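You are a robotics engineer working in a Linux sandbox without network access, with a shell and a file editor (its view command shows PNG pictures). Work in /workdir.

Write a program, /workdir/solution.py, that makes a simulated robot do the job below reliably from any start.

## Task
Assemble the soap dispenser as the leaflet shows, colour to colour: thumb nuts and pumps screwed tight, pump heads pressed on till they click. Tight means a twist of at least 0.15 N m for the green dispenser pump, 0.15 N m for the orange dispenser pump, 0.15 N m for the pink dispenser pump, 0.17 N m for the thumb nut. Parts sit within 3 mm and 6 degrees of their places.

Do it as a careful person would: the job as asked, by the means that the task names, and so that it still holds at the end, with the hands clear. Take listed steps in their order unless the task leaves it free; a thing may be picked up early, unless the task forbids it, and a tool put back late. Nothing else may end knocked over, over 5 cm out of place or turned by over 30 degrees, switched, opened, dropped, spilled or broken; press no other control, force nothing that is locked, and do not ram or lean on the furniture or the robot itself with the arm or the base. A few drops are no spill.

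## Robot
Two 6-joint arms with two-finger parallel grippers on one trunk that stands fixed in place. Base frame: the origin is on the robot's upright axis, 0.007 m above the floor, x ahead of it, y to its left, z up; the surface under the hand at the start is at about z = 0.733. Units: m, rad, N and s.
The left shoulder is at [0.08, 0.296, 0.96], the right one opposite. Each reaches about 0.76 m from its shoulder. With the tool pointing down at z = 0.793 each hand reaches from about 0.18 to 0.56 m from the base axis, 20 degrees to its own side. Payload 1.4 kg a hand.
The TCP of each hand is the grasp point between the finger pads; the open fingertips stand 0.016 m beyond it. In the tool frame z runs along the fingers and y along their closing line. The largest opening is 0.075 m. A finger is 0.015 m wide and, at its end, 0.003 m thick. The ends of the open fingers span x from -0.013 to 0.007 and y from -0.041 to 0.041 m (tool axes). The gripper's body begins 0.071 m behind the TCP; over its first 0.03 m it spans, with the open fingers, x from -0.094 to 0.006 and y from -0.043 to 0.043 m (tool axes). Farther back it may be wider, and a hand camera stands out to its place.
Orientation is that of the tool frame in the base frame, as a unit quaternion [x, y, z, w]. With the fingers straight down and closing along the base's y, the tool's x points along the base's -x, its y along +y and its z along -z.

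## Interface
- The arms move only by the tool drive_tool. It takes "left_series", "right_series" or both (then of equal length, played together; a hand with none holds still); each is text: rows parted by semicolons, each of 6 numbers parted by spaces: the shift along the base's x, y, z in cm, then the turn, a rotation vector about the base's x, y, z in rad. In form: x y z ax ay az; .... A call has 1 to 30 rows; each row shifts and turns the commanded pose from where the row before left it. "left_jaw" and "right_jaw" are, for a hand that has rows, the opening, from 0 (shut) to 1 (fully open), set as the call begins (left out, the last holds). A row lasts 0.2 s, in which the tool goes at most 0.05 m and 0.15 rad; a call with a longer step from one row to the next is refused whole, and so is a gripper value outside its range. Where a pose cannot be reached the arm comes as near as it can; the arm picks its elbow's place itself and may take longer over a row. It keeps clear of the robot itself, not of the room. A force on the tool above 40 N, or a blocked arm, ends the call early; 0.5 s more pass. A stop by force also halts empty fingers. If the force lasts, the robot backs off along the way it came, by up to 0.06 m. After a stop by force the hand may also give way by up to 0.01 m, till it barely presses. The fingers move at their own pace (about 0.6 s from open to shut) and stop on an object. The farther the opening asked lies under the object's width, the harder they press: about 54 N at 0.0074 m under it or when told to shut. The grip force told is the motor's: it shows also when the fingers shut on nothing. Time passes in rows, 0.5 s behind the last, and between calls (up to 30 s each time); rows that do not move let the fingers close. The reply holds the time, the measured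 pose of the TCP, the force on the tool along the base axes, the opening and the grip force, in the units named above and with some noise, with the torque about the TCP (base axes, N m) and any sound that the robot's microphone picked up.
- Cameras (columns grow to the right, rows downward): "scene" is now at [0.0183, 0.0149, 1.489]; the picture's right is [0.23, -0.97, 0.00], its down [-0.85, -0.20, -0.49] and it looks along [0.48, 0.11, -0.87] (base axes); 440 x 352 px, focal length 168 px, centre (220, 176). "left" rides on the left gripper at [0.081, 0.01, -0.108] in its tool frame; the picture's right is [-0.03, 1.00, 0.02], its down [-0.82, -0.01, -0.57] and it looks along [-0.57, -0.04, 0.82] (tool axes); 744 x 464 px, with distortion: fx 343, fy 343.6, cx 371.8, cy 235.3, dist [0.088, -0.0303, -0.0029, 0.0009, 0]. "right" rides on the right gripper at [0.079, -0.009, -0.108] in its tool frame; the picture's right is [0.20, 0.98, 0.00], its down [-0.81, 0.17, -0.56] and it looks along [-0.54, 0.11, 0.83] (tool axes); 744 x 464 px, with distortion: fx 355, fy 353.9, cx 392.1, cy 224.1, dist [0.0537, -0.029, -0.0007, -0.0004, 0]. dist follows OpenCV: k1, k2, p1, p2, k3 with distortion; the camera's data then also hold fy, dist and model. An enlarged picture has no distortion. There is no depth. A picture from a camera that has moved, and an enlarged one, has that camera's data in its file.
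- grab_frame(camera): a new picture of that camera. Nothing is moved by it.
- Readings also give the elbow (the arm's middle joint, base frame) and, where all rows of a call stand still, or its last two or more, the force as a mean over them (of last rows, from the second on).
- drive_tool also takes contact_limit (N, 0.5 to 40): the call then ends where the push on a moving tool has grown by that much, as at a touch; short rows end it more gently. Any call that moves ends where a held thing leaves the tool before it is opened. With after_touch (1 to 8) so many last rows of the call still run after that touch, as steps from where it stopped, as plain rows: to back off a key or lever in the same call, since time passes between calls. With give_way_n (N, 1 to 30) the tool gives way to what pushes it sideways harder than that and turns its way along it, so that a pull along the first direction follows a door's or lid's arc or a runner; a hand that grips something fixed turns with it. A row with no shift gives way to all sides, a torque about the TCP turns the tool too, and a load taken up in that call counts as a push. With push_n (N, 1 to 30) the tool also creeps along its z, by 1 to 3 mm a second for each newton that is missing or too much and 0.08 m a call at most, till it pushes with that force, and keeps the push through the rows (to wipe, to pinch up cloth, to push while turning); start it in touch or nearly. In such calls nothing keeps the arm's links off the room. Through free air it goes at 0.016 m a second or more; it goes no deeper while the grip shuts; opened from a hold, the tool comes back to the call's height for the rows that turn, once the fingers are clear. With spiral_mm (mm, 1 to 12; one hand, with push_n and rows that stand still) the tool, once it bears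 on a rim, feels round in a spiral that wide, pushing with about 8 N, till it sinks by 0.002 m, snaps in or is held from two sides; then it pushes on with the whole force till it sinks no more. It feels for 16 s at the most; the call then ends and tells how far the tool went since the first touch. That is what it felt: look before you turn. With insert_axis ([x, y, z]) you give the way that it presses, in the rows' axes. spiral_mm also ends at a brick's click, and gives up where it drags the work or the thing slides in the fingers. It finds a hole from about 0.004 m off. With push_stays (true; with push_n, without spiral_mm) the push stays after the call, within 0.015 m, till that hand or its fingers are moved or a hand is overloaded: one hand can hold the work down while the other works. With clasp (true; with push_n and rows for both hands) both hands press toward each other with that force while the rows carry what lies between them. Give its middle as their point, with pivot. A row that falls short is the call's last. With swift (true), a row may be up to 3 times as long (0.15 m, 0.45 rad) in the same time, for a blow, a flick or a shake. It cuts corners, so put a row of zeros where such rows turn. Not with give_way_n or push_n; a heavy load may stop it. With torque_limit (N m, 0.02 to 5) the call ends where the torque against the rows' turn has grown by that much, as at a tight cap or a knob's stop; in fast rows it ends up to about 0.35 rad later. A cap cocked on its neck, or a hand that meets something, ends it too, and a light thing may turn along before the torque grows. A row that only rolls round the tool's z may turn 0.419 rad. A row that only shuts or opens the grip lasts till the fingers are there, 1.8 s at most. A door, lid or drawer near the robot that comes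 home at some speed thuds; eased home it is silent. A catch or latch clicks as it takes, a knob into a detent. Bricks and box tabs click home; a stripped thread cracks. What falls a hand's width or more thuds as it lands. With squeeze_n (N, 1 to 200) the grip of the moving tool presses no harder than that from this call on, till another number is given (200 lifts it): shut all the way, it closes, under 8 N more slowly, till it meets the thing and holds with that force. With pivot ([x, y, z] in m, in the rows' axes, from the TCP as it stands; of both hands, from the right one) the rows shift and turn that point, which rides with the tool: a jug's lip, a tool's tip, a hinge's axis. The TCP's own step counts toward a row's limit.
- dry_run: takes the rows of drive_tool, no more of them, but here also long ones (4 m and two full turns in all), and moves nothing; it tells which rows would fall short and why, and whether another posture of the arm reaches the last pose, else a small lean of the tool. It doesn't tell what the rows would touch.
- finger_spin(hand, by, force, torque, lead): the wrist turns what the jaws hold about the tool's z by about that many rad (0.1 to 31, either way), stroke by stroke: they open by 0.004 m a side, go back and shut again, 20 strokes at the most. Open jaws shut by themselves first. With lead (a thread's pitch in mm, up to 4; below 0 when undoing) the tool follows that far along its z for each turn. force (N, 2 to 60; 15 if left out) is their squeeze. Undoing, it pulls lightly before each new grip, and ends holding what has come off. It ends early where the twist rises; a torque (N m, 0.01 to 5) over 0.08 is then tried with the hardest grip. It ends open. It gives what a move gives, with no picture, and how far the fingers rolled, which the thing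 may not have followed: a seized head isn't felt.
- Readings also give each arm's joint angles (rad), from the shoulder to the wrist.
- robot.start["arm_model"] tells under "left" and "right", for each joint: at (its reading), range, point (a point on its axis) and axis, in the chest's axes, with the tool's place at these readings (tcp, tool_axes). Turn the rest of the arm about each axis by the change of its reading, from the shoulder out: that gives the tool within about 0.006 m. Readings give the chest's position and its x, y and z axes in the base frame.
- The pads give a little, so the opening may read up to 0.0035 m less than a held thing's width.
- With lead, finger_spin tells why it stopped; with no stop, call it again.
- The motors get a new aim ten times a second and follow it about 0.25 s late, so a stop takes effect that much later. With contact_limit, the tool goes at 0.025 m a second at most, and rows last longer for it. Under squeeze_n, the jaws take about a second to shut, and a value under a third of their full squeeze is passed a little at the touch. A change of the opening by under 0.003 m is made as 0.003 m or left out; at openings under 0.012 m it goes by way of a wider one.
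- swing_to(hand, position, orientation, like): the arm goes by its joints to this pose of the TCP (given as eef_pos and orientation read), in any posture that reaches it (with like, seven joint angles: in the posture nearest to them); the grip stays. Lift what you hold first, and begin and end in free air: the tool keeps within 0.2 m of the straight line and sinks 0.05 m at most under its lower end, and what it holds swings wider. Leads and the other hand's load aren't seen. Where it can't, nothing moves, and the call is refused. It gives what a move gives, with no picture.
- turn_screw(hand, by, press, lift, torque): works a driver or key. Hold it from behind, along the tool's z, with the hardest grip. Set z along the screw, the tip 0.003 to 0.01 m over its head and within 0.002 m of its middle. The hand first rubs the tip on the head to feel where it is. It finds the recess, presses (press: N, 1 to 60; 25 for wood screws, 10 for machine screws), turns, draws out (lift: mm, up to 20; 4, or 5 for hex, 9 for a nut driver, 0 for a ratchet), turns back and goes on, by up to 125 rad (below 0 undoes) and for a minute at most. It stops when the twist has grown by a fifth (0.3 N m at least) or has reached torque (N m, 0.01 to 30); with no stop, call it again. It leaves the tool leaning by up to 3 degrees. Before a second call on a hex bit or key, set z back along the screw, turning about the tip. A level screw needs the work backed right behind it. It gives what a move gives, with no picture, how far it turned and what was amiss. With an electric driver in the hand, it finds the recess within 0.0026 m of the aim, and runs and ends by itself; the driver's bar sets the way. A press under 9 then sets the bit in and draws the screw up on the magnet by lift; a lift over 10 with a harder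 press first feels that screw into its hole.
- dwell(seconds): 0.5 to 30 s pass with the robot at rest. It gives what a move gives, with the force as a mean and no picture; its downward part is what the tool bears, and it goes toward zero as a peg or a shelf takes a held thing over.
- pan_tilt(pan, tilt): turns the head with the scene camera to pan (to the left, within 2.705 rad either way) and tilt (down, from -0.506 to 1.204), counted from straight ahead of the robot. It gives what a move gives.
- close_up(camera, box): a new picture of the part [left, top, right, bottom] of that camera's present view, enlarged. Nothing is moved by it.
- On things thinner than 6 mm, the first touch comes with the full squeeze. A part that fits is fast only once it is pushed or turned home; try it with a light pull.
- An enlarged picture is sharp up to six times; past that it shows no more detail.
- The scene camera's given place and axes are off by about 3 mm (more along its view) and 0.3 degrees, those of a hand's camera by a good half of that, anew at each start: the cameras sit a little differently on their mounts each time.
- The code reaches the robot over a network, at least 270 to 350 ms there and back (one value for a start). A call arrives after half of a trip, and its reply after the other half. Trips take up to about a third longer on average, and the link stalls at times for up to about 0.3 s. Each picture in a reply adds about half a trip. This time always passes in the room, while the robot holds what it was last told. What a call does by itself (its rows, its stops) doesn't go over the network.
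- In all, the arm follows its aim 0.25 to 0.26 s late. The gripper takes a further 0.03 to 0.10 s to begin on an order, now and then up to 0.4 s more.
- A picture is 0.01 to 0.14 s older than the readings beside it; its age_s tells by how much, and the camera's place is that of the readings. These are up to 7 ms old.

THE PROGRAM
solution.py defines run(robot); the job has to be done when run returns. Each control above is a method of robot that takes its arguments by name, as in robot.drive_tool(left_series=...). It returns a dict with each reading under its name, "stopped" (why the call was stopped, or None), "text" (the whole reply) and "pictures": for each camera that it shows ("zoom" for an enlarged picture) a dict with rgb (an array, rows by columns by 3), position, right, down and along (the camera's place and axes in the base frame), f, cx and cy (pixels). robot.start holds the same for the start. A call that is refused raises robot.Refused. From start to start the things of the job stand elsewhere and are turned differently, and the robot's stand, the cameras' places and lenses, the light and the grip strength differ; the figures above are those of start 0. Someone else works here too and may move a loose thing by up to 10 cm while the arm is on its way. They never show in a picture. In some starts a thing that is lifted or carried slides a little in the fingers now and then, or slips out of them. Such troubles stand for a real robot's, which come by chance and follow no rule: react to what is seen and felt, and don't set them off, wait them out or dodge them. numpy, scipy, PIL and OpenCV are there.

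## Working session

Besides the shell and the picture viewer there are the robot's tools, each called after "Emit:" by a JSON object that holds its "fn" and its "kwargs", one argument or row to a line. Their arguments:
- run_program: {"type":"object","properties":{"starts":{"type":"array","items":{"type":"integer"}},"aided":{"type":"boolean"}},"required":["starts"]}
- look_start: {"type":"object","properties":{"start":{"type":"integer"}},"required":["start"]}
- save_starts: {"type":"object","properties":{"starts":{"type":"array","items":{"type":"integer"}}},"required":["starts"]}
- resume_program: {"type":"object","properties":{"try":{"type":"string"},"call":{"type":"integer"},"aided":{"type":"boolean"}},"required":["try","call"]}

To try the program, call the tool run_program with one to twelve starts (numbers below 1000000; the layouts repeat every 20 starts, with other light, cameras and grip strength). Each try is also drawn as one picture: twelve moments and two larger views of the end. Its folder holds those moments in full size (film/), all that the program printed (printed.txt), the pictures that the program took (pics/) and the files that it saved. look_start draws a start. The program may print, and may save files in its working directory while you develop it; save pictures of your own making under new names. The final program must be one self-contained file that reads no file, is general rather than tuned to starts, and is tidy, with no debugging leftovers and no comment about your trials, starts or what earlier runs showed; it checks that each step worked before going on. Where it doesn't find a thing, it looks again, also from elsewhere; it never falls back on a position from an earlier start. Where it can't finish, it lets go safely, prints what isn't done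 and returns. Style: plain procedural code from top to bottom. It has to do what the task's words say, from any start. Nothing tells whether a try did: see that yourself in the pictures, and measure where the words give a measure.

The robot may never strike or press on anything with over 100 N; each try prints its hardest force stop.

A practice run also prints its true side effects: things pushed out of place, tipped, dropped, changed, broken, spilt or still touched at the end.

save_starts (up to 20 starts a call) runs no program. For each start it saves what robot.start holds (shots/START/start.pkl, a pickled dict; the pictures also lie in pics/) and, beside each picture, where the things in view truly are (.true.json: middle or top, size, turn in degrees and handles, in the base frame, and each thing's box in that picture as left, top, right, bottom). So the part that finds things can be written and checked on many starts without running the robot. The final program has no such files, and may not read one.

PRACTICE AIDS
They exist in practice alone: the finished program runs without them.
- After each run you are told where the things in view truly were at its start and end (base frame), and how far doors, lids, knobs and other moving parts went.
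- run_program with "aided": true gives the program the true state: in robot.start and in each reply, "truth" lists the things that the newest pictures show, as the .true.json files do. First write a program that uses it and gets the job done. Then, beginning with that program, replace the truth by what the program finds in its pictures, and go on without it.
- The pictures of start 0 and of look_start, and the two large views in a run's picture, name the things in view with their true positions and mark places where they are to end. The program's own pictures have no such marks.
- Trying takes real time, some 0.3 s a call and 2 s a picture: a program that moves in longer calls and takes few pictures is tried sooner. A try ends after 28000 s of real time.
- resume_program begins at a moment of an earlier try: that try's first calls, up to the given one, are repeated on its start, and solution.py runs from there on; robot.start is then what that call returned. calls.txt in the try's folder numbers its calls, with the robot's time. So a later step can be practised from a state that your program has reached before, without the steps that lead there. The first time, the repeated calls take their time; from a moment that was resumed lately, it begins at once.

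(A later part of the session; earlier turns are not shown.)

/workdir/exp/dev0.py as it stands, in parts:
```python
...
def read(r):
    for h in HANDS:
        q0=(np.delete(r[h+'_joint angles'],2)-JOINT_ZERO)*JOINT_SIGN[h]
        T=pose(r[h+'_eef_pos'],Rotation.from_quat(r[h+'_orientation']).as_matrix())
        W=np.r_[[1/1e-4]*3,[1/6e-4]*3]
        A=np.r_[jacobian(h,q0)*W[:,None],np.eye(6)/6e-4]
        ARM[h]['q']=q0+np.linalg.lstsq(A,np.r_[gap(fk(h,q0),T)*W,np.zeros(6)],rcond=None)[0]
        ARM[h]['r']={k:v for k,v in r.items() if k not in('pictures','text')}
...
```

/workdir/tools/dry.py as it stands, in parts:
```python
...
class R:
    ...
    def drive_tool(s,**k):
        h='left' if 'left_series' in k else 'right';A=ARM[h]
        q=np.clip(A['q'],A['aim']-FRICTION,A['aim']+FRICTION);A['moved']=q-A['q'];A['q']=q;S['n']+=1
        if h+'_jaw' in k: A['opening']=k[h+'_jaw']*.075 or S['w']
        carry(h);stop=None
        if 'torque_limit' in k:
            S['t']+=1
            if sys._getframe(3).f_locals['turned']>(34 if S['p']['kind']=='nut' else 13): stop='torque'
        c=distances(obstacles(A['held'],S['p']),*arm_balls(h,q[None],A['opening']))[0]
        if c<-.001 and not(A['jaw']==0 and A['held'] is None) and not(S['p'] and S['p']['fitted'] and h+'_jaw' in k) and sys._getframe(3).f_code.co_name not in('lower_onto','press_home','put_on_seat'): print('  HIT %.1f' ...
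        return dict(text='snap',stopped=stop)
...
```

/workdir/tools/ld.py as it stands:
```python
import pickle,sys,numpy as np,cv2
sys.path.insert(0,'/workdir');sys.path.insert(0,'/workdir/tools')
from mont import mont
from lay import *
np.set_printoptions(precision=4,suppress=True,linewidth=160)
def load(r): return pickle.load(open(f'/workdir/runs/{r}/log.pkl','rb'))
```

```bash
cd /workdir; cat src/f_find.py
```

```text
# ---------------------------------------------------------------- finding the board

# One camera can't tell size from distance: the board is put at this height, and the arms then find the scale.
BOARD_HEIGHT = 0.755


def set_size(size, order=tuple(COLOURS)):
    WORLD.update(size=size, order=order)
    WORLD["board"] = {"T": np.eye(4), "shape": board_shape(order), "landmark": True}


def board_guesses(view):
    """The board's two likeliest poses in the base frame, from matching its plan with the picture laid flat."""
    step, reach = 0.008, 48
    ground = np.dstack(np.meshgrid(np.arange(-0.2, 1.2, step), np.arange(-0.85, 0.85, step), BOARD_HEIGHT))
    flat = cv2.remap(view["soft"], project(view, ground)[0].astype(np.float32), None, cv2.INTER_LINEAR) + 8
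    redness = np.log(flat[..., 0] / flat[..., 1])
    redness = np.clip(redness - np.median(redness[flat[..., 1] > 8]), -0.3, 0.3)
    around = np.dstack(np.meshgrid(*[np.arange(-reach, reach + 1) * step] * 2, 0))
    guesses = []
    for yaw in np.radians(np.arange(0, 180, 3)):
        x, y, _ = np.abs(around @ rot(UP * yaw)).T
        inside, margin = (x < 0.28) & (y < 0.145), (x < 0.33) & (y < 0.18)
        plan = (inside / inside.sum() - (margin & ~inside) / (margin & ~inside).sum()).T
        _, score, _, (column, row) = cv2.minMaxLoc(cv2.matchTemplate(redness, plan.astype(np.float32), cv2.TM_CCORR))
        guesses.append((score, yaw, ground[row + reach, column + reach]))
    _, yaw, middle = max(guesses, key=lambda guess: guess[0])
    return [pose(middle) @ spin(yaw + flip) @ pose([0, 0.054, 0]) for flip in (0, np.pi)]


def fit_board(view):
    """Tie the world frame to the board in a head picture; returns the share of its edges that were found."""
    given, fits = view["T"], []
    set_size(0.975, (ANY,) * 3)
    for guess in board_guesses(view):
        trial = dict(view, T=inv(guess) @ given)
        away = np.r_[0.04 * trial["T"][:3, 3], 0, 0, 0]
        for doubt in (1, 0.3):
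            fit = align([trial], [WORLD["board"]], [0], [trial], np.zeros(3),
                        np.c_[spread([0.012 * doubt, 0.012 * doubt, 0], [0.3, 0.3, 3 * doubt]), away * doubt])
        fits.append((fit["score"], fit["found"], trial["T"]))
    _, found, eye = max(fits, key=lambda fit: fit[0])
    factor = (given[2, 3] - BOARD_HEIGHT) / eye[2, 3]
    eye[:3, 3] *= factor
    base = spin(rotvec(eye[:3, :3] @ given[:3, :3].T)[2])
    WORLD.update(eye=eye, base=shifted(base, eye[:3, 3] - apply(base, given[:3, 3])))
    set_size(0.975 * factor, WORLD["order"])
    return found


def head_picture(robot, middle, zoom):
    reply = robot.close_up(camera="scene", box=zoom_box(WORLD["lens"]["hidden"].shape[::-1], middle, zoom))
    return view_of(reply["pictures"]["zoom"])


def overview(robot):
    """The work area as the head camera sees it, pieced together from enlarged pictures."""
    lens = dict(WORLD["lens"], T=WORLD["eye"])
    zoom, frame = min(6.0, 1120 / lens["f"]), np.array(lens["hidden"].shape[::-1])
    points = np.stack(np.meshgrid(*np.linspace(*WORK_AREA, 40).T, [-0.01, 0.03]), -1).reshape(-1, 3)
    uv = np.clip(project(lens, points[apply(inv(WORLD["base"]), points)[:, 0] > 0.175])[0], 0, frame - 1) * zoom
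    corner, pitch = uv.min(0), frame - 6
    size = np.ptp(uv, axis=0).astype(int)
    centre = lens["c"] * zoom - corner
    rgb, covered = np.zeros((*size[::-1], 3), np.uint8), np.zeros(size[::-1], np.uint8)
    tiles, counts = np.unique((uv - corner) // pitch, axis=0, return_counts=True)
    for tile in tiles[counts > 25]:
        piece = head_picture(robot, (corner + (tile + 0.5) * pitch) / zoom + 0.5, zoom)
        scale = lens["f"] * zoom / piece["f"]
        for source, canvas in ((piece["rgb"], rgb), (1 - piece["hidden"], covered)):
            cv2.warpAffine(source, np.c_[np.eye(2) * scale, centre - scale * piece["c"]], size.tolist(), canvas,
                           borderMode=cv2.BORDER_TRANSPARENT)
    view = dict(lens, rgb=rgb, soft=softened(rgb), f=lens["f"] * zoom, c=centre, hidden=cv2.dilate(1 - covered, np.ones((7, 7))))
    hide_arms(view, HANDS)
    return view


def fit_leaflet(view):
    """Find the leaning sheet behind the board by its white rim."""
    lean = pose(R=rot([-0.47, 0, 0]))
    rim = [[(x, 0.006), (x, -0.008)] for x in np.linspace(-0.19, 0.19, 24)]
    rim += [[(side * 0.197, z), (side * 0.223, z)] for side in (-1, 1) for z in np.linspace(0.02, 0.2, 10)]
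    rim = np.insert(rim, 1, 0, axis=2)
    feet = np.stack(np.meshgrid(np.arange(-0.25, 0.25, 0.006), np.arange(0.1, 0.26, 0.003), kit(DESK_Z)), -1).reshape(-1, 3)
    whiteness, fits = np.log(view["soft"].min(2) + 10), []
    for yaw in np.radians(np.arange(-15, 16, 1.5)):
        uv = project(view, feet[:, None] + apply(spin(yaw) @ lean, rim).reshape(-1, 3))[0]
        seen = cv2.remap(whiteness, uv.astype(np.float32), None, cv2.INTER_LINEAR, borderMode=cv2.BORDER_REPLICATE)
        score = np.minimum(seen[:, ::2] - seen[:, 1::2], 0.9).mean(1)
        fits.append((score.max(), pose(feet[score.argmax()]) @ spin(yaw) @ lean))
    sheet = np.array([box(WHITE, span(0, 0.222), (-0.003, 0.08), (-0.005, 0.31))])
    WORLD["screens"] = [{"T": WORLD["base"], "shape": TRUNK}, {"T": max(fits, key=lambda fit: fit[0])[1], "shape": sheet}]


# ---------------------------------------------------------------- finding the parts

# A pixel takes the paint of the nearest row: redness, yellowness and lightness (logarithms) against the board's wood.
TONES = [(ANY, 0, 0.03, -0.19), (ANY, 0.06, 0.44, -0.95), (ANY, -0.5, -0.24, -0.59), (ANY, 0.02, 0.13, -0.06),
         (ANY, -0.06, 1, -0.51), (ANY, 1.6, 0, -0.3), (CHROME, -0.12, -0.55, -0.33), (BLACK, -0.24, -0.53, -0.65),
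         (GREEN, -0.55, 0.22, -0.32), (GREEN, -0.88, 0.47, -1.26), (ORANGE, 0.27, 0, 0.22), (ORANGE, 0.56, 0.85, -0.62),
         (PINK, 0.03, -0.65, -0.2), (PINK, 0.29, -0.47, 0.01)]
TONE_WEIGHTS = np.array([1, 0.53, 0.38], np.float32)


def sort_pixels(view):
    """Note for every second pixel which paint it looks like, and what the fixed things would show there."""
    shown = view["hidden"][::2, ::2] == 0
    uv = np.argwhere(shown)[:, ::-1] * 2
    depth, _, paint, face = np.concatenate([cast([WORLD["board"]] + WORLD["screens"], view, some)
                                            for some in np.array_split(uv, 12)], 1)
    red, green, blue = np.log(view["soft"][::2, ::2][shown] + 6).T
    tone = np.c_[red - green, green - blue, (red + green) / 2]
    wood = (paint == WOOD) & (face == 2)
    tone -= np.median(np.r_[tone[wood], np.tile([0.37, 0.57, 4.58], (400, 1))], 0)
    table = np.array(TONES, np.float32)
    nearest = np.argmin([(((tone - row[1:]) * TONE_WEIGHTS) ** 2).sum(1) for row in table], 0)
    view.update(shown=shown, pixels=uv, depth=depth, looks=table[nearest, 0], bright=tone[:, 2] > 0.5,
                paint=np.where((paint == WOOD) & ~wood, ANY, paint))


def as_map(view, values):
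    plane = np.zeros(view["shown"].shape, np.float32)
    plane[view["shown"]] = values
    return plane


def weigh_pixels(view, part):
    """Mark the pixels that speak for a part (its colour, with nothing else to account for it) and those against it."""
    if "looks" not in view:
        sort_pixels(view)
    depth, _, paint, _ = cast([p for p in bodies()[1:] if p is not part], view, view["pixels"])
    paint = np.where(depth < view["depth"], paint, view["paint"])
    expected = paint == part["paint"]
    if part["paint"] not in COLOURS:
        expected = ~np.isin(paint, (WOOD, DESK, BROWN)) & ~(np.isin(paint, (BLACK, STEEL)) & view["bright"])
    alike = as_map(view, view["looks"] == part["paint"])
    view.update(signs=alike * (1 - cv2.dilate(as_map(view, expected), np.ones((3, 3)))), against=view["shown"] - alike,
                nearest=as_map(view, np.minimum(depth, view["depth"])))


def on_level(view, uv, height):
    eye, ray = view["T"][:3, 3], rays(view, uv)
    return eye + ray * (height - eye[2]) / np.minimum(ray[..., 2:], -0.01)


def sightings(view, part):
    """The middles of the few largest patches that may show the part."""
    solid = cv2.morphologyEx(view["signs"], cv2.MORPH_OPEN, np.ones((2, 2)))
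    count, labels = cv2.connectedComponents(cv2.dilate(solid, np.ones((5, 5))).astype(np.uint8))
    rows, columns = np.nonzero(solid)
    area = np.bincount(labels[rows, columns], minlength=count) + 1e-9
    uv = 2 * np.stack([np.bincount(labels[rows, columns], a, count) / area for a in (columns, rows)], 1)
    places = on_level(view, uv, part["radius"] / 2)
    area *= (2 * project(view, places)[1] / view["f"]) ** 2
    area *= ((places[:, :2] > WORK_AREA[0] - 0.03) & (places[:, :2] < WORK_AREA[1] + 0.03)).all(1)
    return [uv[i] for i in np.argsort(-area)[:5] if area[i] > max(0.08 * area.max(), 0.003 * part["radius"])]


def lattice(middle, cell, half):
    return middle + cell * np.dstack(np.meshgrid(*[np.arange(-half, half + 1)] * 2))


def sketch(view, part, T, uv):
    """Which of these pixels may show the part's colour, and which have to.

    Faces seen edge-on mirror what lies round them, and chrome looks grey only where it mirrors the ceiling."""
    depth, _, paint, face = cast([dict(part, T=T)], view, uv.reshape(-1, 2))
    ray = rays(view, uv.reshape(-1, 2))
    outward = unit(apply(inv(T), view["T"][:3, 3] + ray * depth[:, None]) * [1, 1, 0])
    flat = (face == 2) | (part["shape"][0, 0] == BOX)
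    normal = np.where(flat[:, None], np.eye(3)[face % 3], outward) @ T[:3, :3].T
    facing = (unit(ray) * normal).sum(1)
    may = paint == part["paint"]
    if part["paint"] == CHROME:
        may &= (face < 3) & (unit(ray)[:, 2] - 2 * facing * normal[:, 2] > 0.1)
    must = may * np.clip(np.abs(facing) / 0.5, 0.3, 1) ** 2
    return np.c_[may, must].reshape(uv.shape).astype(np.float32)


def votes(view, uv, depth):
    """Pixels for (1) and against (-1) a part at this depth; those that a nearer thing covers don't count."""
    signs, against, nearest = (cv2.remap(view[key], (uv / 2).astype(np.float32), None, cv2.INTER_LINEAR)
                               for key in ("signs", "against", "nearest"))
    return np.dstack([signs, -against * np.where(nearest > depth, 1, 0.15)]).astype(np.float32)


def coverage(view, part):
    """The area, against a usual one, by which the part's outline holds more pixels for it than against it."""
    middle, depth = project(view, middle_of(part))
    uv = lattice(middle, part["radius"] * view["f"] / depth / 24, 28)
    usual = 4 * np.prod(np.sort(part["shape"][0, 5:8])[1:])
    return (sketch(view, part, part["T"], uv) * votes(view, uv, depth - 0.015)).sum() * (part["radius"] / 24) ** 2 / usual


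def tops_under(part, view, uv):
    """The heights of the level tops on which a part may lie that is seen at this pixel."""
    tops = [(DESK_Z, -900, 900, -900, 900), (0, -289, 289, -204, 94), (FLOOR_Z, -147, 147, -40, 40), (RACK_Z, 200, 240, -170, 60)]
    tops += [(11.7, -35, 35, -117, -73)] * (part["kind"] == "bar")
    tops += [(BAR_TOP, -135, 135, -17, 17)] * any(p["kind"] == "bar" and p["fitted"] for p in WORLD["parts"])
    heights = []
    for height, left, right, front, back in kit(tops):
        x, y, _ = on_level(view, uv, height + 0.7 * part["middle"][2])
        inside = min(x - left, right - x, y - front, back - y)
        heights += [height] * int(inside > -0.004 - 0.5 * part["middle"][2])
        if height == 0 and inside > 0.012 + part["middle"][2]:
            del heights[0]
    return heights


def ways_to_lie(part, view, uv):
    """Poses over the origin in which a part seen at this pixel may lie: on a top, or leaning on the board's rim."""
    poses = []
    for P in resting_poses(part):
        standing = abs(P[2, 2]) > 0.99
        turns = {"nut": [0], "bottle": HEADINGS[:12], "bar": HEADINGS / 2}.get(part["kind"] * int(standing), HEADINGS)
        poses += [spin(a) @ P for a in turns]
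    ways = [shifted(P, height * UP) for height in tops_under(part, view, uv) for P in poses]
    if part["kind"] == "pump" and abs(on_level(view, uv, kit(RACK_Z + 8))[0] - kit(RACK_X)) < 0.042:
        ways.append(pose(kit([0, 0, RACK_Z])))
    x, y, _ = on_level(view, uv, 0.005)
    rims = np.array([x, y, -x, -y]) - kit([289, 94, 289, 204])
    if -0.008 < rims.max() < part["radius"] + 0.015:
        steep = min(np.arcsin(kit(-DESK_Z) / part["radius"] / 1.4), 0.65)
        for P in poses if part["kind"] != "nut" else poses[:1] + poses[1:-1:3] + poses[-1:]:
            R = rot(rot(UP * rims.argmax() * np.pi / 2)[:, 1] * steep) @ P[:3, :3]
            ways.append(pose(-np.r_[(R @ part["middle"])[:2], (part["outline"] @ R[2]).min() - kit(DESK_Z)], R))
    return ways


def likely_poses(view, part, middle):
    """The poses whose outlines best cover the part's colour round a pixel."""
    found = []
    for P in ways_to_lie(part, view, middle):
        height = apply(P, part["middle"])[2]
        place = on_level(view, middle, height)
        depth = project(view, place)[1]
        if 0.05 < depth < 1.5:
            cell = part["radius"] * view["f"] / depth / 16
            outline = sketch(view, part, shifted(P, place * [1, 1, 0]), lattice(middle, cell, 18))
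            scores = cv2.matchTemplate(votes(view, lattice(middle, cell, 32), depth - 0.015), outline, cv2.TM_CCORR)
            _, score, _, shift = cv2.minMaxLoc(scores)
            found.append((score * cell ** 2, shifted(P, on_level(view, middle + cell * (np.array(shift) - 14), height) * [1, 1, 0])))
    found.sort(key=lambda f: -f[0])
    kept = []
    for score, T in found:
        alike = [K for K in kept if np.abs(K[2] - T[2]).max() < 0.002]
        if score > 0.7 * found[0][0] and len(alike) < 3 and all(np.abs(K - T).max() > 0.3 for K in alike):
            kept.append(T)
    return kept[:10]


def lies_level(part, T):
    return T[2, 2] > 0.999 or min(np.abs(P[2, :3] - T[2, :3]).max() for P in resting_poses(part)) < 0.03


def resting_doubt(part, shift, turn):
    """How a part that lies still may be off from where it is thought to be."""
    if lies_level(part, part["T"]):
        return without_spin(part, spread([shift, shift, 0.0003], [0.1, 0.1, turn]))
    return without_spin(part, spread([shift, shift, 0.0012], turn))


def without_spin(part, root):
    """A doubt less the turn of a round part about its own axis."""
    axis = part["T"][:3, 2] * (part["kind"] in ("nut", "pump"))
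    return np.r_[root[:3], root[3:] - np.outer(axis, axis @ root[3:])]


def judge(views, part, T, root=None):
    """Fit the part to the views, beginning at pose T: its merit, the share of edges found and the fitted pose."""
    part["T"] = T
    root = resting_doubt(part, 0.0012 + part["radius"] / 40, 6) if root is None else root
    fit = align(views, bodies(), [index_of(part)], [part], middle_of(part), root)
    merit = np.mean([coverage(view, part) for view in views]) * min(1, fit["found"] / 0.35) ** 2
    merit += 2 * fit["score"] * min(1, fit["count"] / 25)
    outline = apply(part["T"], part["outline"][None, ::5])
    outline = outline[:, (part["outline"][::5, 2] > -0.001)]
    for things, most in ((furniture()[:1], 0.3), ([p for p in bodies()[1:] if p is not part], 0.15)):
        merit -= np.clip(-30 * (distances(things, outline, 0.0, 0.001)[0] + 0.003), 0, most)
    merit -= 0.06 * (not lies_level(part, T)) + 0.25 * (part["kind"] in ("pump", "bar") and T[2, 2] < 0.9)
    outside = np.maximum(WORK_AREA[0] - middle_of(part)[:2], middle_of(part)[:2] - WORK_AREA[1]).max()
    return merit - 20 * max(outside + 0.01, 0), fit["found"], part["T"]


def recognise(views, part, least=0.4):
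    """Find a part in the views and note its pose. False if it isn't there."""
    for view in views:
        weigh_pixels(view, part)
    known = [T for T in [part["last"]] + rack_seats() * (part["kind"] == "pump") if T is not None]
    known += [shifted(seat, height * UP) for seat in seats_of(part) for height in {0, float(kit(DROPS[part["kind"]][1]))}]
    poses = [T for T in known if max(coverage(view, dict(part, T=T)) for view in views) > 0.1]
    poses += [T for view in views for middle in sightings(view, part) for T in likely_poses(view, part, middle)]
    poses = [T for T in poses if all(np.linalg.norm(apply(T, part["middle"]) - p) > 0.02 for p in part["ruled_out"])]
    fits = sorted((judge(views, part, T) for T in poses), key=lambda fit: -fit[0])
    trace("recognised", part, fits)
    part.update(T=None, sure=False)
    if fits and fits[0][0] > least:
        merit, found, T = fits[0]
        rival = max([m for m, _, R in fits if np.abs((R - T)[:3, 2:] / [0.2, 0.004]).max() > 1], default=0)
        part.update(T=T, last=T, sure=merit > max(1.2, rival + 0.2) and found > 0.55 and T[2, 2] > 0.999)
    return part["T"] is not None


def survey(robot, view=None):
    """Find all loose parts with the head camera; one whose place it can't see is taken to be still there."""
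    view = view or overview(robot)
    keep("survey", view)
    for part in WORLD["parts"]:
        before = part["T"]
        if not part["fitted"] and not recognise([view], part) and before is not None:
            part["T"] = before if coverage(view, dict(part, T=before)) > -0.3 else None


def read_pockets(view):
    """The pockets' colours from the left."""
    depth = cast(bodies()[1:], view, view["pixels"])[0]
    looks = [view["looks"][(view["paint"] == paint) & (view["depth"] < depth)] for paint in WORLD["order"]]
    return max(itertools.permutations(COLOURS), key=lambda order: sum((l == p).sum() for l, p in zip(looks, order)))


def get_bearings(robot):
    """Find the board, the leaflet and the parts, turning the head if the board isn't in sight."""
    WORLD.update(parts=[], screens=[], lens=view_of(robot.start["pictures"]["scene"]))
    for pan in (0.0, 0.6, -0.6, None):
        if fit_board(WORLD["lens"]) > 0.5:
            break
        require(pan is not None, "the board isn't to be seen")
        robot.pan_tilt(pan=pan, tilt=1.0)
        WORLD["lens"] = view_of(robot.grab_frame(camera="scene")["pictures"]["scene"])
    fit_leaflet(dict(WORLD["lens"], T=WORLD["eye"]))
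    for hand in HANDS:
        ARM[hand]["rest"] = rest_posture(hand)
        park(robot, hand)
    closer = head_picture(robot, project(dict(WORLD["lens"], T=WORLD["eye"]), np.zeros(3))[0], 380 / WORLD["lens"]["f"])
    require(fit_board(closer) > 0.45, "the board isn't to be made out")
    fit_leaflet(dict(closer, T=WORLD["eye"]))
    set_size(WORLD["size"])
    view = overview(robot)
    align([view], bodies(), [0], [view], np.zeros(3), spread([0.002, 0.002, 0.003], 0.2))
    WORLD["eye"] = view["T"]
    WORLD["parts"] = [new_part(kind, paint) for kind, paints in CONTENTS.items() for paint in paints]
    for part in parts_of("bottle"):
        recognise([view], part)
    set_size(WORLD["size"], read_pockets(view))
    sort_pixels(view)
    survey(robot, view)


def look_at(robot, place, earlier, part):
    """A hand camera's view of a place from close by and from another side than the earlier views, or None."""
    attitudes = [pose(R=tool_axes(heading, lean)) for heading in HEADINGS for lean in np.arange(-0.9, 1.0, 0.15)]
    reaches = np.repeat([0.175, 0.215, 0.275, 0.345], len(attitudes)) + min(part["radius"], 0.06)
    T = np.array([pose(place) @ A @ pose([0.34 * r - 0.08, 0, 0.108 - 0.94 * r]) for A, r in zip(attitudes * 4, reaches)])
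    options = []
    for hand in HANDS:
        q, room = solve(hand, T)
        at = np.flatnonzero(room > 0.08)
        if len(at):
            camera = T[at] @ ARM[hand]["mount"]
            sight = unit(camera[:, :3, 3] - place)
            points, radii = arm_balls(hand, q[at], FULL_OPENING)
            clear = distances(obstacles(), points, radii)
            if any(bottle["T"] is None for bottle in parts_of("bottle")):
                clear = np.minimum(clear, (points[..., 2] - radii).min(1) - 0.1)
            cost = 8 * reaches[at] + 3 * view_blocked(camera[:, :3, 3], place, part) + 5 * np.maximum(0.65 - sight[:, 2], 0)
            cost += 1.2 * np.linalg.norm((q[at] - joints(hand)) * LEVERS, axis=1) + 40 * (0.03 - clear)
            cost += (camera[:, :3, 2] * unit(camera[:, :3, 3])).sum(1)
            for view in earlier:
                cost += 12 * np.maximum(sight @ unit(view["T"][:3, 3] - place) - 0.75, 0)
            able = (clear > 0.015) & (trunk_room(hand, q[at]) > 0.01)
            options += [(c, hand, angles) for c, angles in zip(cost[able], q[at][able])]
    for _, hand, q in sorted(options, key=lambda option: option[0])[:12:4]:
        if park(robot, other_hand(hand)) and travel(robot, hand, q):
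            return locate_hand(robot, hand, part)
    return None


def inspect(robot, part):
    """Make sure of a part's pose with two views from close by, and follow it up if it shows elsewhere."""
    for _ in range(3):
        place, views = middle_of(part), []
        for _ in range(2):
            views += filter(None, [look_at(robot, place, views, part)])
        keep(part["name"], *views)
        if not views:
            return
        if not recognise(views, part, 0.5):
            part["ruled_out"].append(place)
            if not recognise(views[-1:], part):
                return
        elif np.linalg.norm(middle_of(part) - place) < 0.025:
            resting = judge(views, part, part["T"])
            free = judge(views, part, part["T"], without_spin(part, spread(0.002, 8)))
            trace("recognised", part, [free])
            part.update(T=(free if free[0] > resting[0] + 0.15 else resting)[2], sure=True)
            return


def hunt(robot, part):
    """Search the work area with the hand cameras, first where the head camera can't see."""
    spots = np.stack(np.meshgrid(*np.linspace(*WORK_AREA, 30).T, 0.004), -1).reshape(-1, 3)

    def shown(view, reach):
        uv, depth = project(view, spots)
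        return in_sight(view, uv) & (depth > 0.05) & (depth < np.minimum(reach, cast(bodies(), view, uv)[0]))

    head = dict(WORLD["lens"], T=WORLD["eye"], hidden=np.zeros_like(WORLD["lens"]["hidden"]))
    hide_arms(head, HANDS)
    chance = np.where(shown(head, 9), 0.1, 1) * (distances(obstacles(), spots[:, None], 0.0) > 0.002)
    if part["last"] is not None:
        chance /= 0.1 + np.linalg.norm((spots - part["last"][:3, 3])[:, :2], axis=1)
    near = np.linalg.norm(spots[:, None] - spots, axis=2) < 0.06
    for _ in range(14):
        best = np.argmax(near @ chance * (chance > 0))
        view = look_at(robot, spots[best], [], part)
        chance[near[best]] *= 0.3
        if view is not None:
            chance[shown(view, 0.4)] *= 0.05
            keep("hunt " + part["name"], view)
            if recognise([view], part):
                inspect(robot, part)
        if part["T"] is not None:
            return


def locate(robot, part):
    """Make sure of where a part lies: by a close look, else with the head camera, else by a search."""
    if part["T"] is not None and not part["sure"]:
        inspect(robot, part)
    if part["T"] is None:
        for hand in HANDS:
            park(robot, hand)
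        survey(robot)
        if part["T"] is not None and not part["sure"]:
            inspect(robot, part)
    if part["T"] is None:
        hunt(robot, part)
    part["ruled_out"] = []
    return part["T"] is not None
```

```bash
cd /workdir; cat tools/dv.py tools/ed.py; ls runs | tail -30; df -h . | tail -1
```

```text
from ld import *
import glob,time
from ortho import trueB
exec(''.join(open(f).read() for f in sorted(glob.glob('/workdir/src/*.py'))))
def undist(p):
    if 'dist' in p and p.get('dist') is not None and np.any(p['dist']):
        K=np.array([[p['f'],0,p['cx']-.5],[0,p['fy'],p['cy']-.5],[0,0,1]]);K2=K.copy();K2[1,1]=p['f']
        m=cv2.initUndistortRectifyMap(K,np.array(p['dist']),None,K2,p['rgb'].shape[1::-1],cv2.CV_32FC1)
        p=dict(p);p['rgb']=cv2.remap(p['rgb'],*m,cv2.INTER_CUBIC,borderMode=cv2.BORDER_REPLICATE)
    return p
def draw(view,bodies,wanted=None,s=2,crop=None):
    im=cv2.resize((255*(view['rgb']/255.)**.7).astype(np.uint8),None,fx=s,fy=s,interpolation=cv2.INTER_CUBIC)
    e=expected_edges(view,bodies,range(len(bodies)) if wanted is None else wanted,5)
    if len(e['owner']):
        uv=project(view,placed(e,bodies))[0]
        o,w=candidates(*profiles(view,e,uv,6));ok=(w/(1+o**2)**2).max(1)>.08
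        for u,k in zip(uv,ok): cv2.circle(im,tuple(np.round(((u+.5)*s-.5)*16).astype(int).tolist()),10,(0,255,255) if k else (255,0,0),-1,cv2.LINE_AA,4)
    if crop is not None:
        u=project(view,crop[0])[0]*s; im=cv2.getRectSubPix(im,(crop[1],crop[1]),(float(round(u[0]))+.5,float(round(u[1]))+.5))
    return im
exec(open('/workdir/exp/dev1.py').read())
class Fake:
    def __init__(s,n): s.start=start(n);s.start['truth']=layout(n%20)
def fake_world(n):
    WORLD.clear();WORLD.update(size=1.,parts=[],screens=[],order=tuple(COLOURS));GRASPS.clear();r=Fake(n);world_from_truth(r);wake(r);return r
def get(name): return [p for p in WORLD['parts'] if p['name']==name][0]
OUT={}
def kept(run,pick=lambda w,n:True):
    out=[]
    with open(f'/workdir/runs/{run}/views.pkl','rb') as f:
        while True:
            try: w,V,W=pickle.load(f)
            except EOFError: return out
            if not pick(w,W.get('n')): continue
            for v in V:
                if v['rgb'].ndim<3: v.update({k:cv2.imdecode(v[k],-1) for k in('rgb','hidden')})
                v['soft']=softened(v['rgb'])
            WORLD['size']=W['size']
            for p in W['parts']: p.update(outline=OUT.get((p['kind'],W['size'])) if (p['kind'],W['size']) in OUT else OUT.setdefault((p['kind'],W['size']),new_part(p['kind'],p['paint'])['outline']),ruled_out=[])
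            if 'leaflet' in W: W['screens']=[dict(T=W['base'],shape=TRUNK),W['leaflet']]
            out.append((w,V,W))
CL=np.array([[0,0,255],[150,110,60],[90,50,20],[40,80,70],[0,0,0],[120,120,120],[200,220,255],[255,255,255],[0,255,0],[255,128,0],[255,100,200]],np.uint8)
def classes(v):
    if 'looks' not in v: sort_pixels(v)
    im=CL[as_map(v,v['looks']).astype(int)];im[~v['shown']]=60;return im
def gam(im): return (255*(im/255.)**.7).astype(np.uint8)
def sv(f,im): cv2.imwrite(f,im[...,::-1])
def sub(f,a,b):
    p='/workdir/'+(f if '/' in f else 'src/'+f);s=open(p).read()
    assert s.count(a)==1,(f,s.count(a),a[:70])
    open(p,'w').write(s.replace(a,b))
def redef(f,name,new):
    import re
    p='/workdir/'+(f if '/' in f else 'src/'+f);s=open(p).read()
    m=re.search(r'^def %s\(.*?(?=^\S|\Z)'%name,s,re.S|re.M);assert m,name
    open(p,'w').write((s[:m.start()]+(new.strip('\n')+'\n\n\n' if new else '')+s[m.end():]).rstrip('\n')+'\n')
005_start0
006_start0
006_start14
006_start18
006_start2
007_start18
007_start2
008_start0
009_start0
010_start0
011_start0
011_start11
012_start0
013_start11
014_start0
014_start11
014_start16
015_start0
016_start25
017_start21
017_start22
017_start24
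017_start26
017_start28
017_start30
017_start34
017_start35
017_start37
017_start38
017_start39
/dev/vda        252G  4.1G   78G   5% /
```

```bash
cd /workdir; cat src/*.py exp/dev1.py > solution.py; python3 -c "import ast;ast.parse(open('solution.py').read())"; wc solution.py; sed -i "s/not in('lower_onto','press_home','put_on_seat')/not in('lower_onto','press_home','put_on_seat','turn_by_strokes')/" tools/dry.py
```

```text
  2157  13789 107967 solution.py
```

Emit:
{"fn": "run_program", "kwargs": {
  "starts": [0,11,12],
  "aided": true
}}

```text
start 0: the program ran to its end; ended at 1401 s after 862 calls; force stops 0; side effects: none; picture: runs/018_start0/film.png
truly, at the start (base frame, m): green dispenser bottle middle [0.414, 0.239, 0.797], turned -46.0 degrees; orange dispenser bottle middle [0.27, 0.321, 0.797], turned 109.0 degrees; pink dispenser bottle middle [0.209, 0.133, 0.797], turned 55.0 degrees; lock bar middle [0.383, 0.05, 0.763], turned 139.0 degrees; green dispenser pump middle [0.578, -0.067, 0.797], turned 50.0 degrees; green pump head middle [0.52, 0.16, 0.757], turned 173.0 degrees; orange dispenser pump middle [0.632, -0.006, 0.797], turned -49.0 degrees; orange pump head middle [0.217, 0.064, 0.757], turned -154.0 degrees; pink dispenser pump middle [0.524, -0.128, 0.797], turned 37.0 degrees; pink pump head middle [0.362, -0.085, 0.757], turned -27.0 degrees; thumb nut middle [0.236, 0.203, 0.755], turned -117.0 degrees; thumb nut middle [0.426, -0.108, 0.755], turned -128.0 degrees; dispenser holder middle [0.447, 0.123, 0.798], turned -41.0 degrees; dispenser leaflet middle [0.565, 0.351, 0.866], turned -44.0 degrees; dispenser board middle [0.41, 0.081, 0.767], turned -41.0 degrees; yellow t-shirt middle [0.229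, 0.533, 0.761], its own corners (two of the hem, then the upper outer ends) [[0.174, 0.497, 0.735], [0.258, 0.461, 0.735], [0.299, 0.466, 0.734], [0.138, 0.554, 0.734]], the middle of its top edge [0.311, 0.594, 0.735], 20% lying open
truly, at the end (base frame, m): green dispenser bottle middle [0.396, 0.168, 0.801], turned -44.0 degrees; orange dispenser bottle middle [0.446, 0.123, 0.801], turned 137.0 degrees; pink dispenser bottle middle [0.497, 0.078, 0.801], turned 136.0 degrees; lock bar middle [0.446, 0.124, 0.836], turned 138.0 degrees; green dispenser pump middle [0.396, 0.168, 0.835], turned -54.0 degrees; green pump head middle [0.39, 0.162, 0.874], turned -43.0 degrees; orange dispenser pump middle [0.446, 0.123, 0.835], turned 103.0 degrees; orange pump head middle [0.441, 0.117, 0.874], turned -41.0 degrees; pink dispenser pump middle [0.497, 0.078, 0.836], turned -158.0 degrees; pink pump head middle [0.491, 0.072, 0.874], turned -42.0 degrees; thumb nut middle [0.538, 0.042, 0.848], turned 93.0 degrees; yellow t-shirt middle [0.229, 0.533, 0.761], its own corners (two of the hem, then the upper outer ends) [[0.174, 0.497, 0.735], [0.258, 0.461, 0.735], [0.299, 0.466, 0.734], [0.138, 0.554, 0.734]], the middle of its top edge [0.311, 0.594, 0.735], 20% lying open
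truly, parts that move: lock of locker twenty-six turns from 0 (shut) to 90 (open) degrees: 70.8 at the start, 70.8 to 70.8 on the way, 70.8 at the end
The dispenser is assembled.

start 11: the program ran to its end; ended at 1000 s after 592 calls; force stops 0; side effects: none; picture: runs/018_start11/film.png
truly, at the start (base frame, m): green dispenser bottle middle [0.397, -0.064, 0.809], turned -10.0 degrees; orange dispenser bottle middle [0.229, 0.061, 0.809], turned 46.0 degrees; pink dispenser bottle middle [0.428, 0.275, 0.809], turned -34.0 degrees; lock bar middle [0.486, -0.007, 0.775], turned 137.0 degrees; green dispenser pump middle [0.619, -0.194, 0.809], turned 135.0 degrees; green pump head middle [0.355, -0.018, 0.769], turned -48.0 degrees; orange dispenser pump middle [0.724, -0.07, 0.809], turned -25.0 degrees; orange pump head middle [0.368, 0.181, 0.769], turned 4.0 degrees; pink dispenser pump middle [0.671, -0.132, 0.809], turned -25.0 degrees; pink pump head middle [0.328, 0.262, 0.769], turned -112.0 degrees; thumb nut middle [0.545, 0.125, 0.767], turned 153.0 degrees; thumb nut middle [0.568, -0.205, 0.767], turned -31.0 degrees; dispenser holder middle [0.537, 0.056, 0.81], turned -40.0 degrees; dispenser board middle [0.5, 0.013, 0.779], turned -40.0 degrees; yellow t-shirt middle [0.312, 0.462, 0.773], its own corners (two of the hem, then the upper outer ends) [[0.257, 0.426, 0.747], [0.342, 0.391, 0.747], [0.383, 0.397, 0.746], [0.221, 0.482, 0.746]], the middle of its top edge [0.392, 0.525, 0.747], 20% lying open; dispenser leaflet middle [0.678, 0.285, 0.878], turned -41.0 degrees
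truly, at the end (base frame, m): green dispenser bottle middle [0.486, 0.099, 0.813], turned -40.0 degrees; orange dispenser bottle middle [0.537, 0.056, 0.813], turned 140.0 degrees; pink dispenser bottle middle [0.589, 0.012, 0.813], turned -41.0 degrees; lock bar middle [0.536, 0.056, 0.848], turned 140.0 degrees; green dispenser pump middle [0.619, -0.194, 0.809], turned 135.0 degrees; green pump head middle [0.355, -0.018, 0.769], turned -48.0 degrees; orange dispenser pump middle [0.724, -0.07, 0.809], turned -25.0 degrees; orange pump head middle [0.368, 0.181, 0.769], turned 4.0 degrees; pink dispenser pump middle [0.672, -0.132, 0.809], turned -25.0 degrees; pink pump head middle [0.328, 0.262, 0.769], turned -112.0 degrees; thumb nut middle [0.444, 0.136, 0.866], turned 155.0 degrees; thumb nut middle [0.63, -0.024, 0.86], turned 8.0 degrees; yellow t-shirt middle [0.312, 0.462, 0.773], its own corners (two of the hem, then the upper outer ends) [[0.257, 0.426, 0.747], [0.342, 0.391, 0.747], [0.383, 0.397, 0.746], [0.221, 0.482, 0.746]], the middle of its top edge [0.392, 0.525, 0.747], 20% lying open
truly, parts that move: lock of locker twenty-six turns from 0 (shut) to 90 (open) degrees: 5.6 at the start, 5.6 to 5.6 on the way, 5.6 at the end
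Trouble with the nut: it isn't where it was expected
Trouble with the nut: it isn't where it was expected
Trouble with the nut: it isn't to be found
Trouble with the nut: it isn't where it was expected
Trouble with the nut: it isn't where it was expected
Trouble with the nut: it isn't where it was expected
Trouble with the nut: it isn't where it was expected
Trouble with the nut: it isn't where it was expected
Trouble with the nut: it isn't where it was expected
Stopped: not every nut could be fitted
Not done: green pump, orange pump, pink pump, green head, orange head, pink head, nut

start 12: the program ran to its end; ended at 1979 s after 1107 calls; force stops 0; side effects: none; picture: runs/018_start12/film.png
truly, at the start (base frame, m): green dispenser bottle middle [0.348, 0.407, 0.81], turned -72.0 degrees; orange dispenser bottle middle [0.278, 0.335, 0.81], turned 54.0 degrees; pink dispenser bottle middle [0.22, 0.273, 0.81], turned -120.0 degrees; lock bar middle [0.445, 0.093, 0.776], turned 138.0 degrees; green dispenser pump middle [0.58, -0.071, 0.81], turned -39.0 degrees; green pump head middle [0.288, 0.099, 0.77], turned 58.0 degrees; orange dispenser pump middle [0.683, 0.056, 0.81], turned -46.0 degrees; orange pump head middle [0.388, 0.031, 0.77], turned -77.0 degrees; pink dispenser pump middle [0.631, -0.008, 0.81], turned 2.0 degrees; pink pump head middle [0.215, 0.167, 0.77], turned 86.0 degrees; thumb nut middle [0.46, -0.052, 0.767], turned 138.0 degrees; thumb nut middle [0.504, -0.05, 0.767], turned 153.0 degrees; dispenser holder middle [0.493, 0.178, 0.811], turned -39.0 degrees; yellow t-shirt middle [0.26, 0.579, 0.774], its own corners (two of the hem, then the upper outer ends) [[0.207, 0.542, 0.748], [0.292, 0.509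, 0.748], [0.332, 0.515, 0.747], [0.169, 0.597, 0.747]], the middle of its top edge [0.34, 0.643, 0.748], 20% lying open; dispenser board middle [0.457, 0.134, 0.78], turned -39.0 degrees; dispenser leaflet middle [0.692, 0.286, 0.879], turned -39.0 degrees
truly, at the end (base frame, m): green dispenser bottle middle [0.44, 0.22, 0.814], turned 141.0 degrees; orange dispenser bottle middle [0.494, 0.178, 0.814], turned -41.0 degrees; pink dispenser bottle middle [0.545, 0.136, 0.814], turned 141.0 degrees; lock bar middle [0.492, 0.178, 0.849], turned 141.0 degrees; green dispenser pump middle [0.58, -0.071, 0.81], turned -39.0 degrees; green pump head middle [0.288, 0.099, 0.77], turned 58.0 degrees; orange dispenser pump middle [0.683, 0.056, 0.81], turned -46.0 degrees; orange pump head middle [0.388, 0.031, 0.77], turned -77.0 degrees; pink dispenser pump middle [0.631, -0.008, 0.81], turned 2.0 degrees; pink pump head middle [0.254, 0.257, 0.77], turned 109.0 degrees; thumb nut middle [0.398, 0.255, 0.867], turned 31.0 degrees; thumb nut middle [0.588, 0.101, 0.861], turned -71.0 degrees; yellow t-shirt middle [0.26, 0.579, 0.774], its own corners (two of the hem, then the upper outer ends) [[0.207, 0.542, 0.748], [0.292, 0.509, 0.748], [0.332, 0.515, 0.747], [0.169, 0.597, 0.747]], the middle of its top edge [0.34, 0.643, 0.748], 20% lying open
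truly, parts that move: lock of locker twenty-six turns from 0 (shut) to 90 (open) degrees: 66.3 at the start, 66.3 to 66.3 on the way, 66.3 at the end
Trouble with the nut: there is no way for the left hand
Trouble with the nut: there is no way for the left hand
Trouble with the nut: it isn't where it was expected
Trouble with the nut: it isn't to be found
Trouble with the nut: it isn't to be found
Trouble with the nut: it isn't to be found
Trouble with the nut: it isn't where it was expected
Trouble with the nut: it isn't to be found
Trouble with the nut: it isn't to be found
Trouble with the nut: it isn't to be found
Trouble with the nut: it isn't to be found
Trouble with the nut: it isn't to be found
Stopped: not every nut could be fitted
Not done: green pump, orange pump, pink pump, green head, orange head, pink head, nut
```

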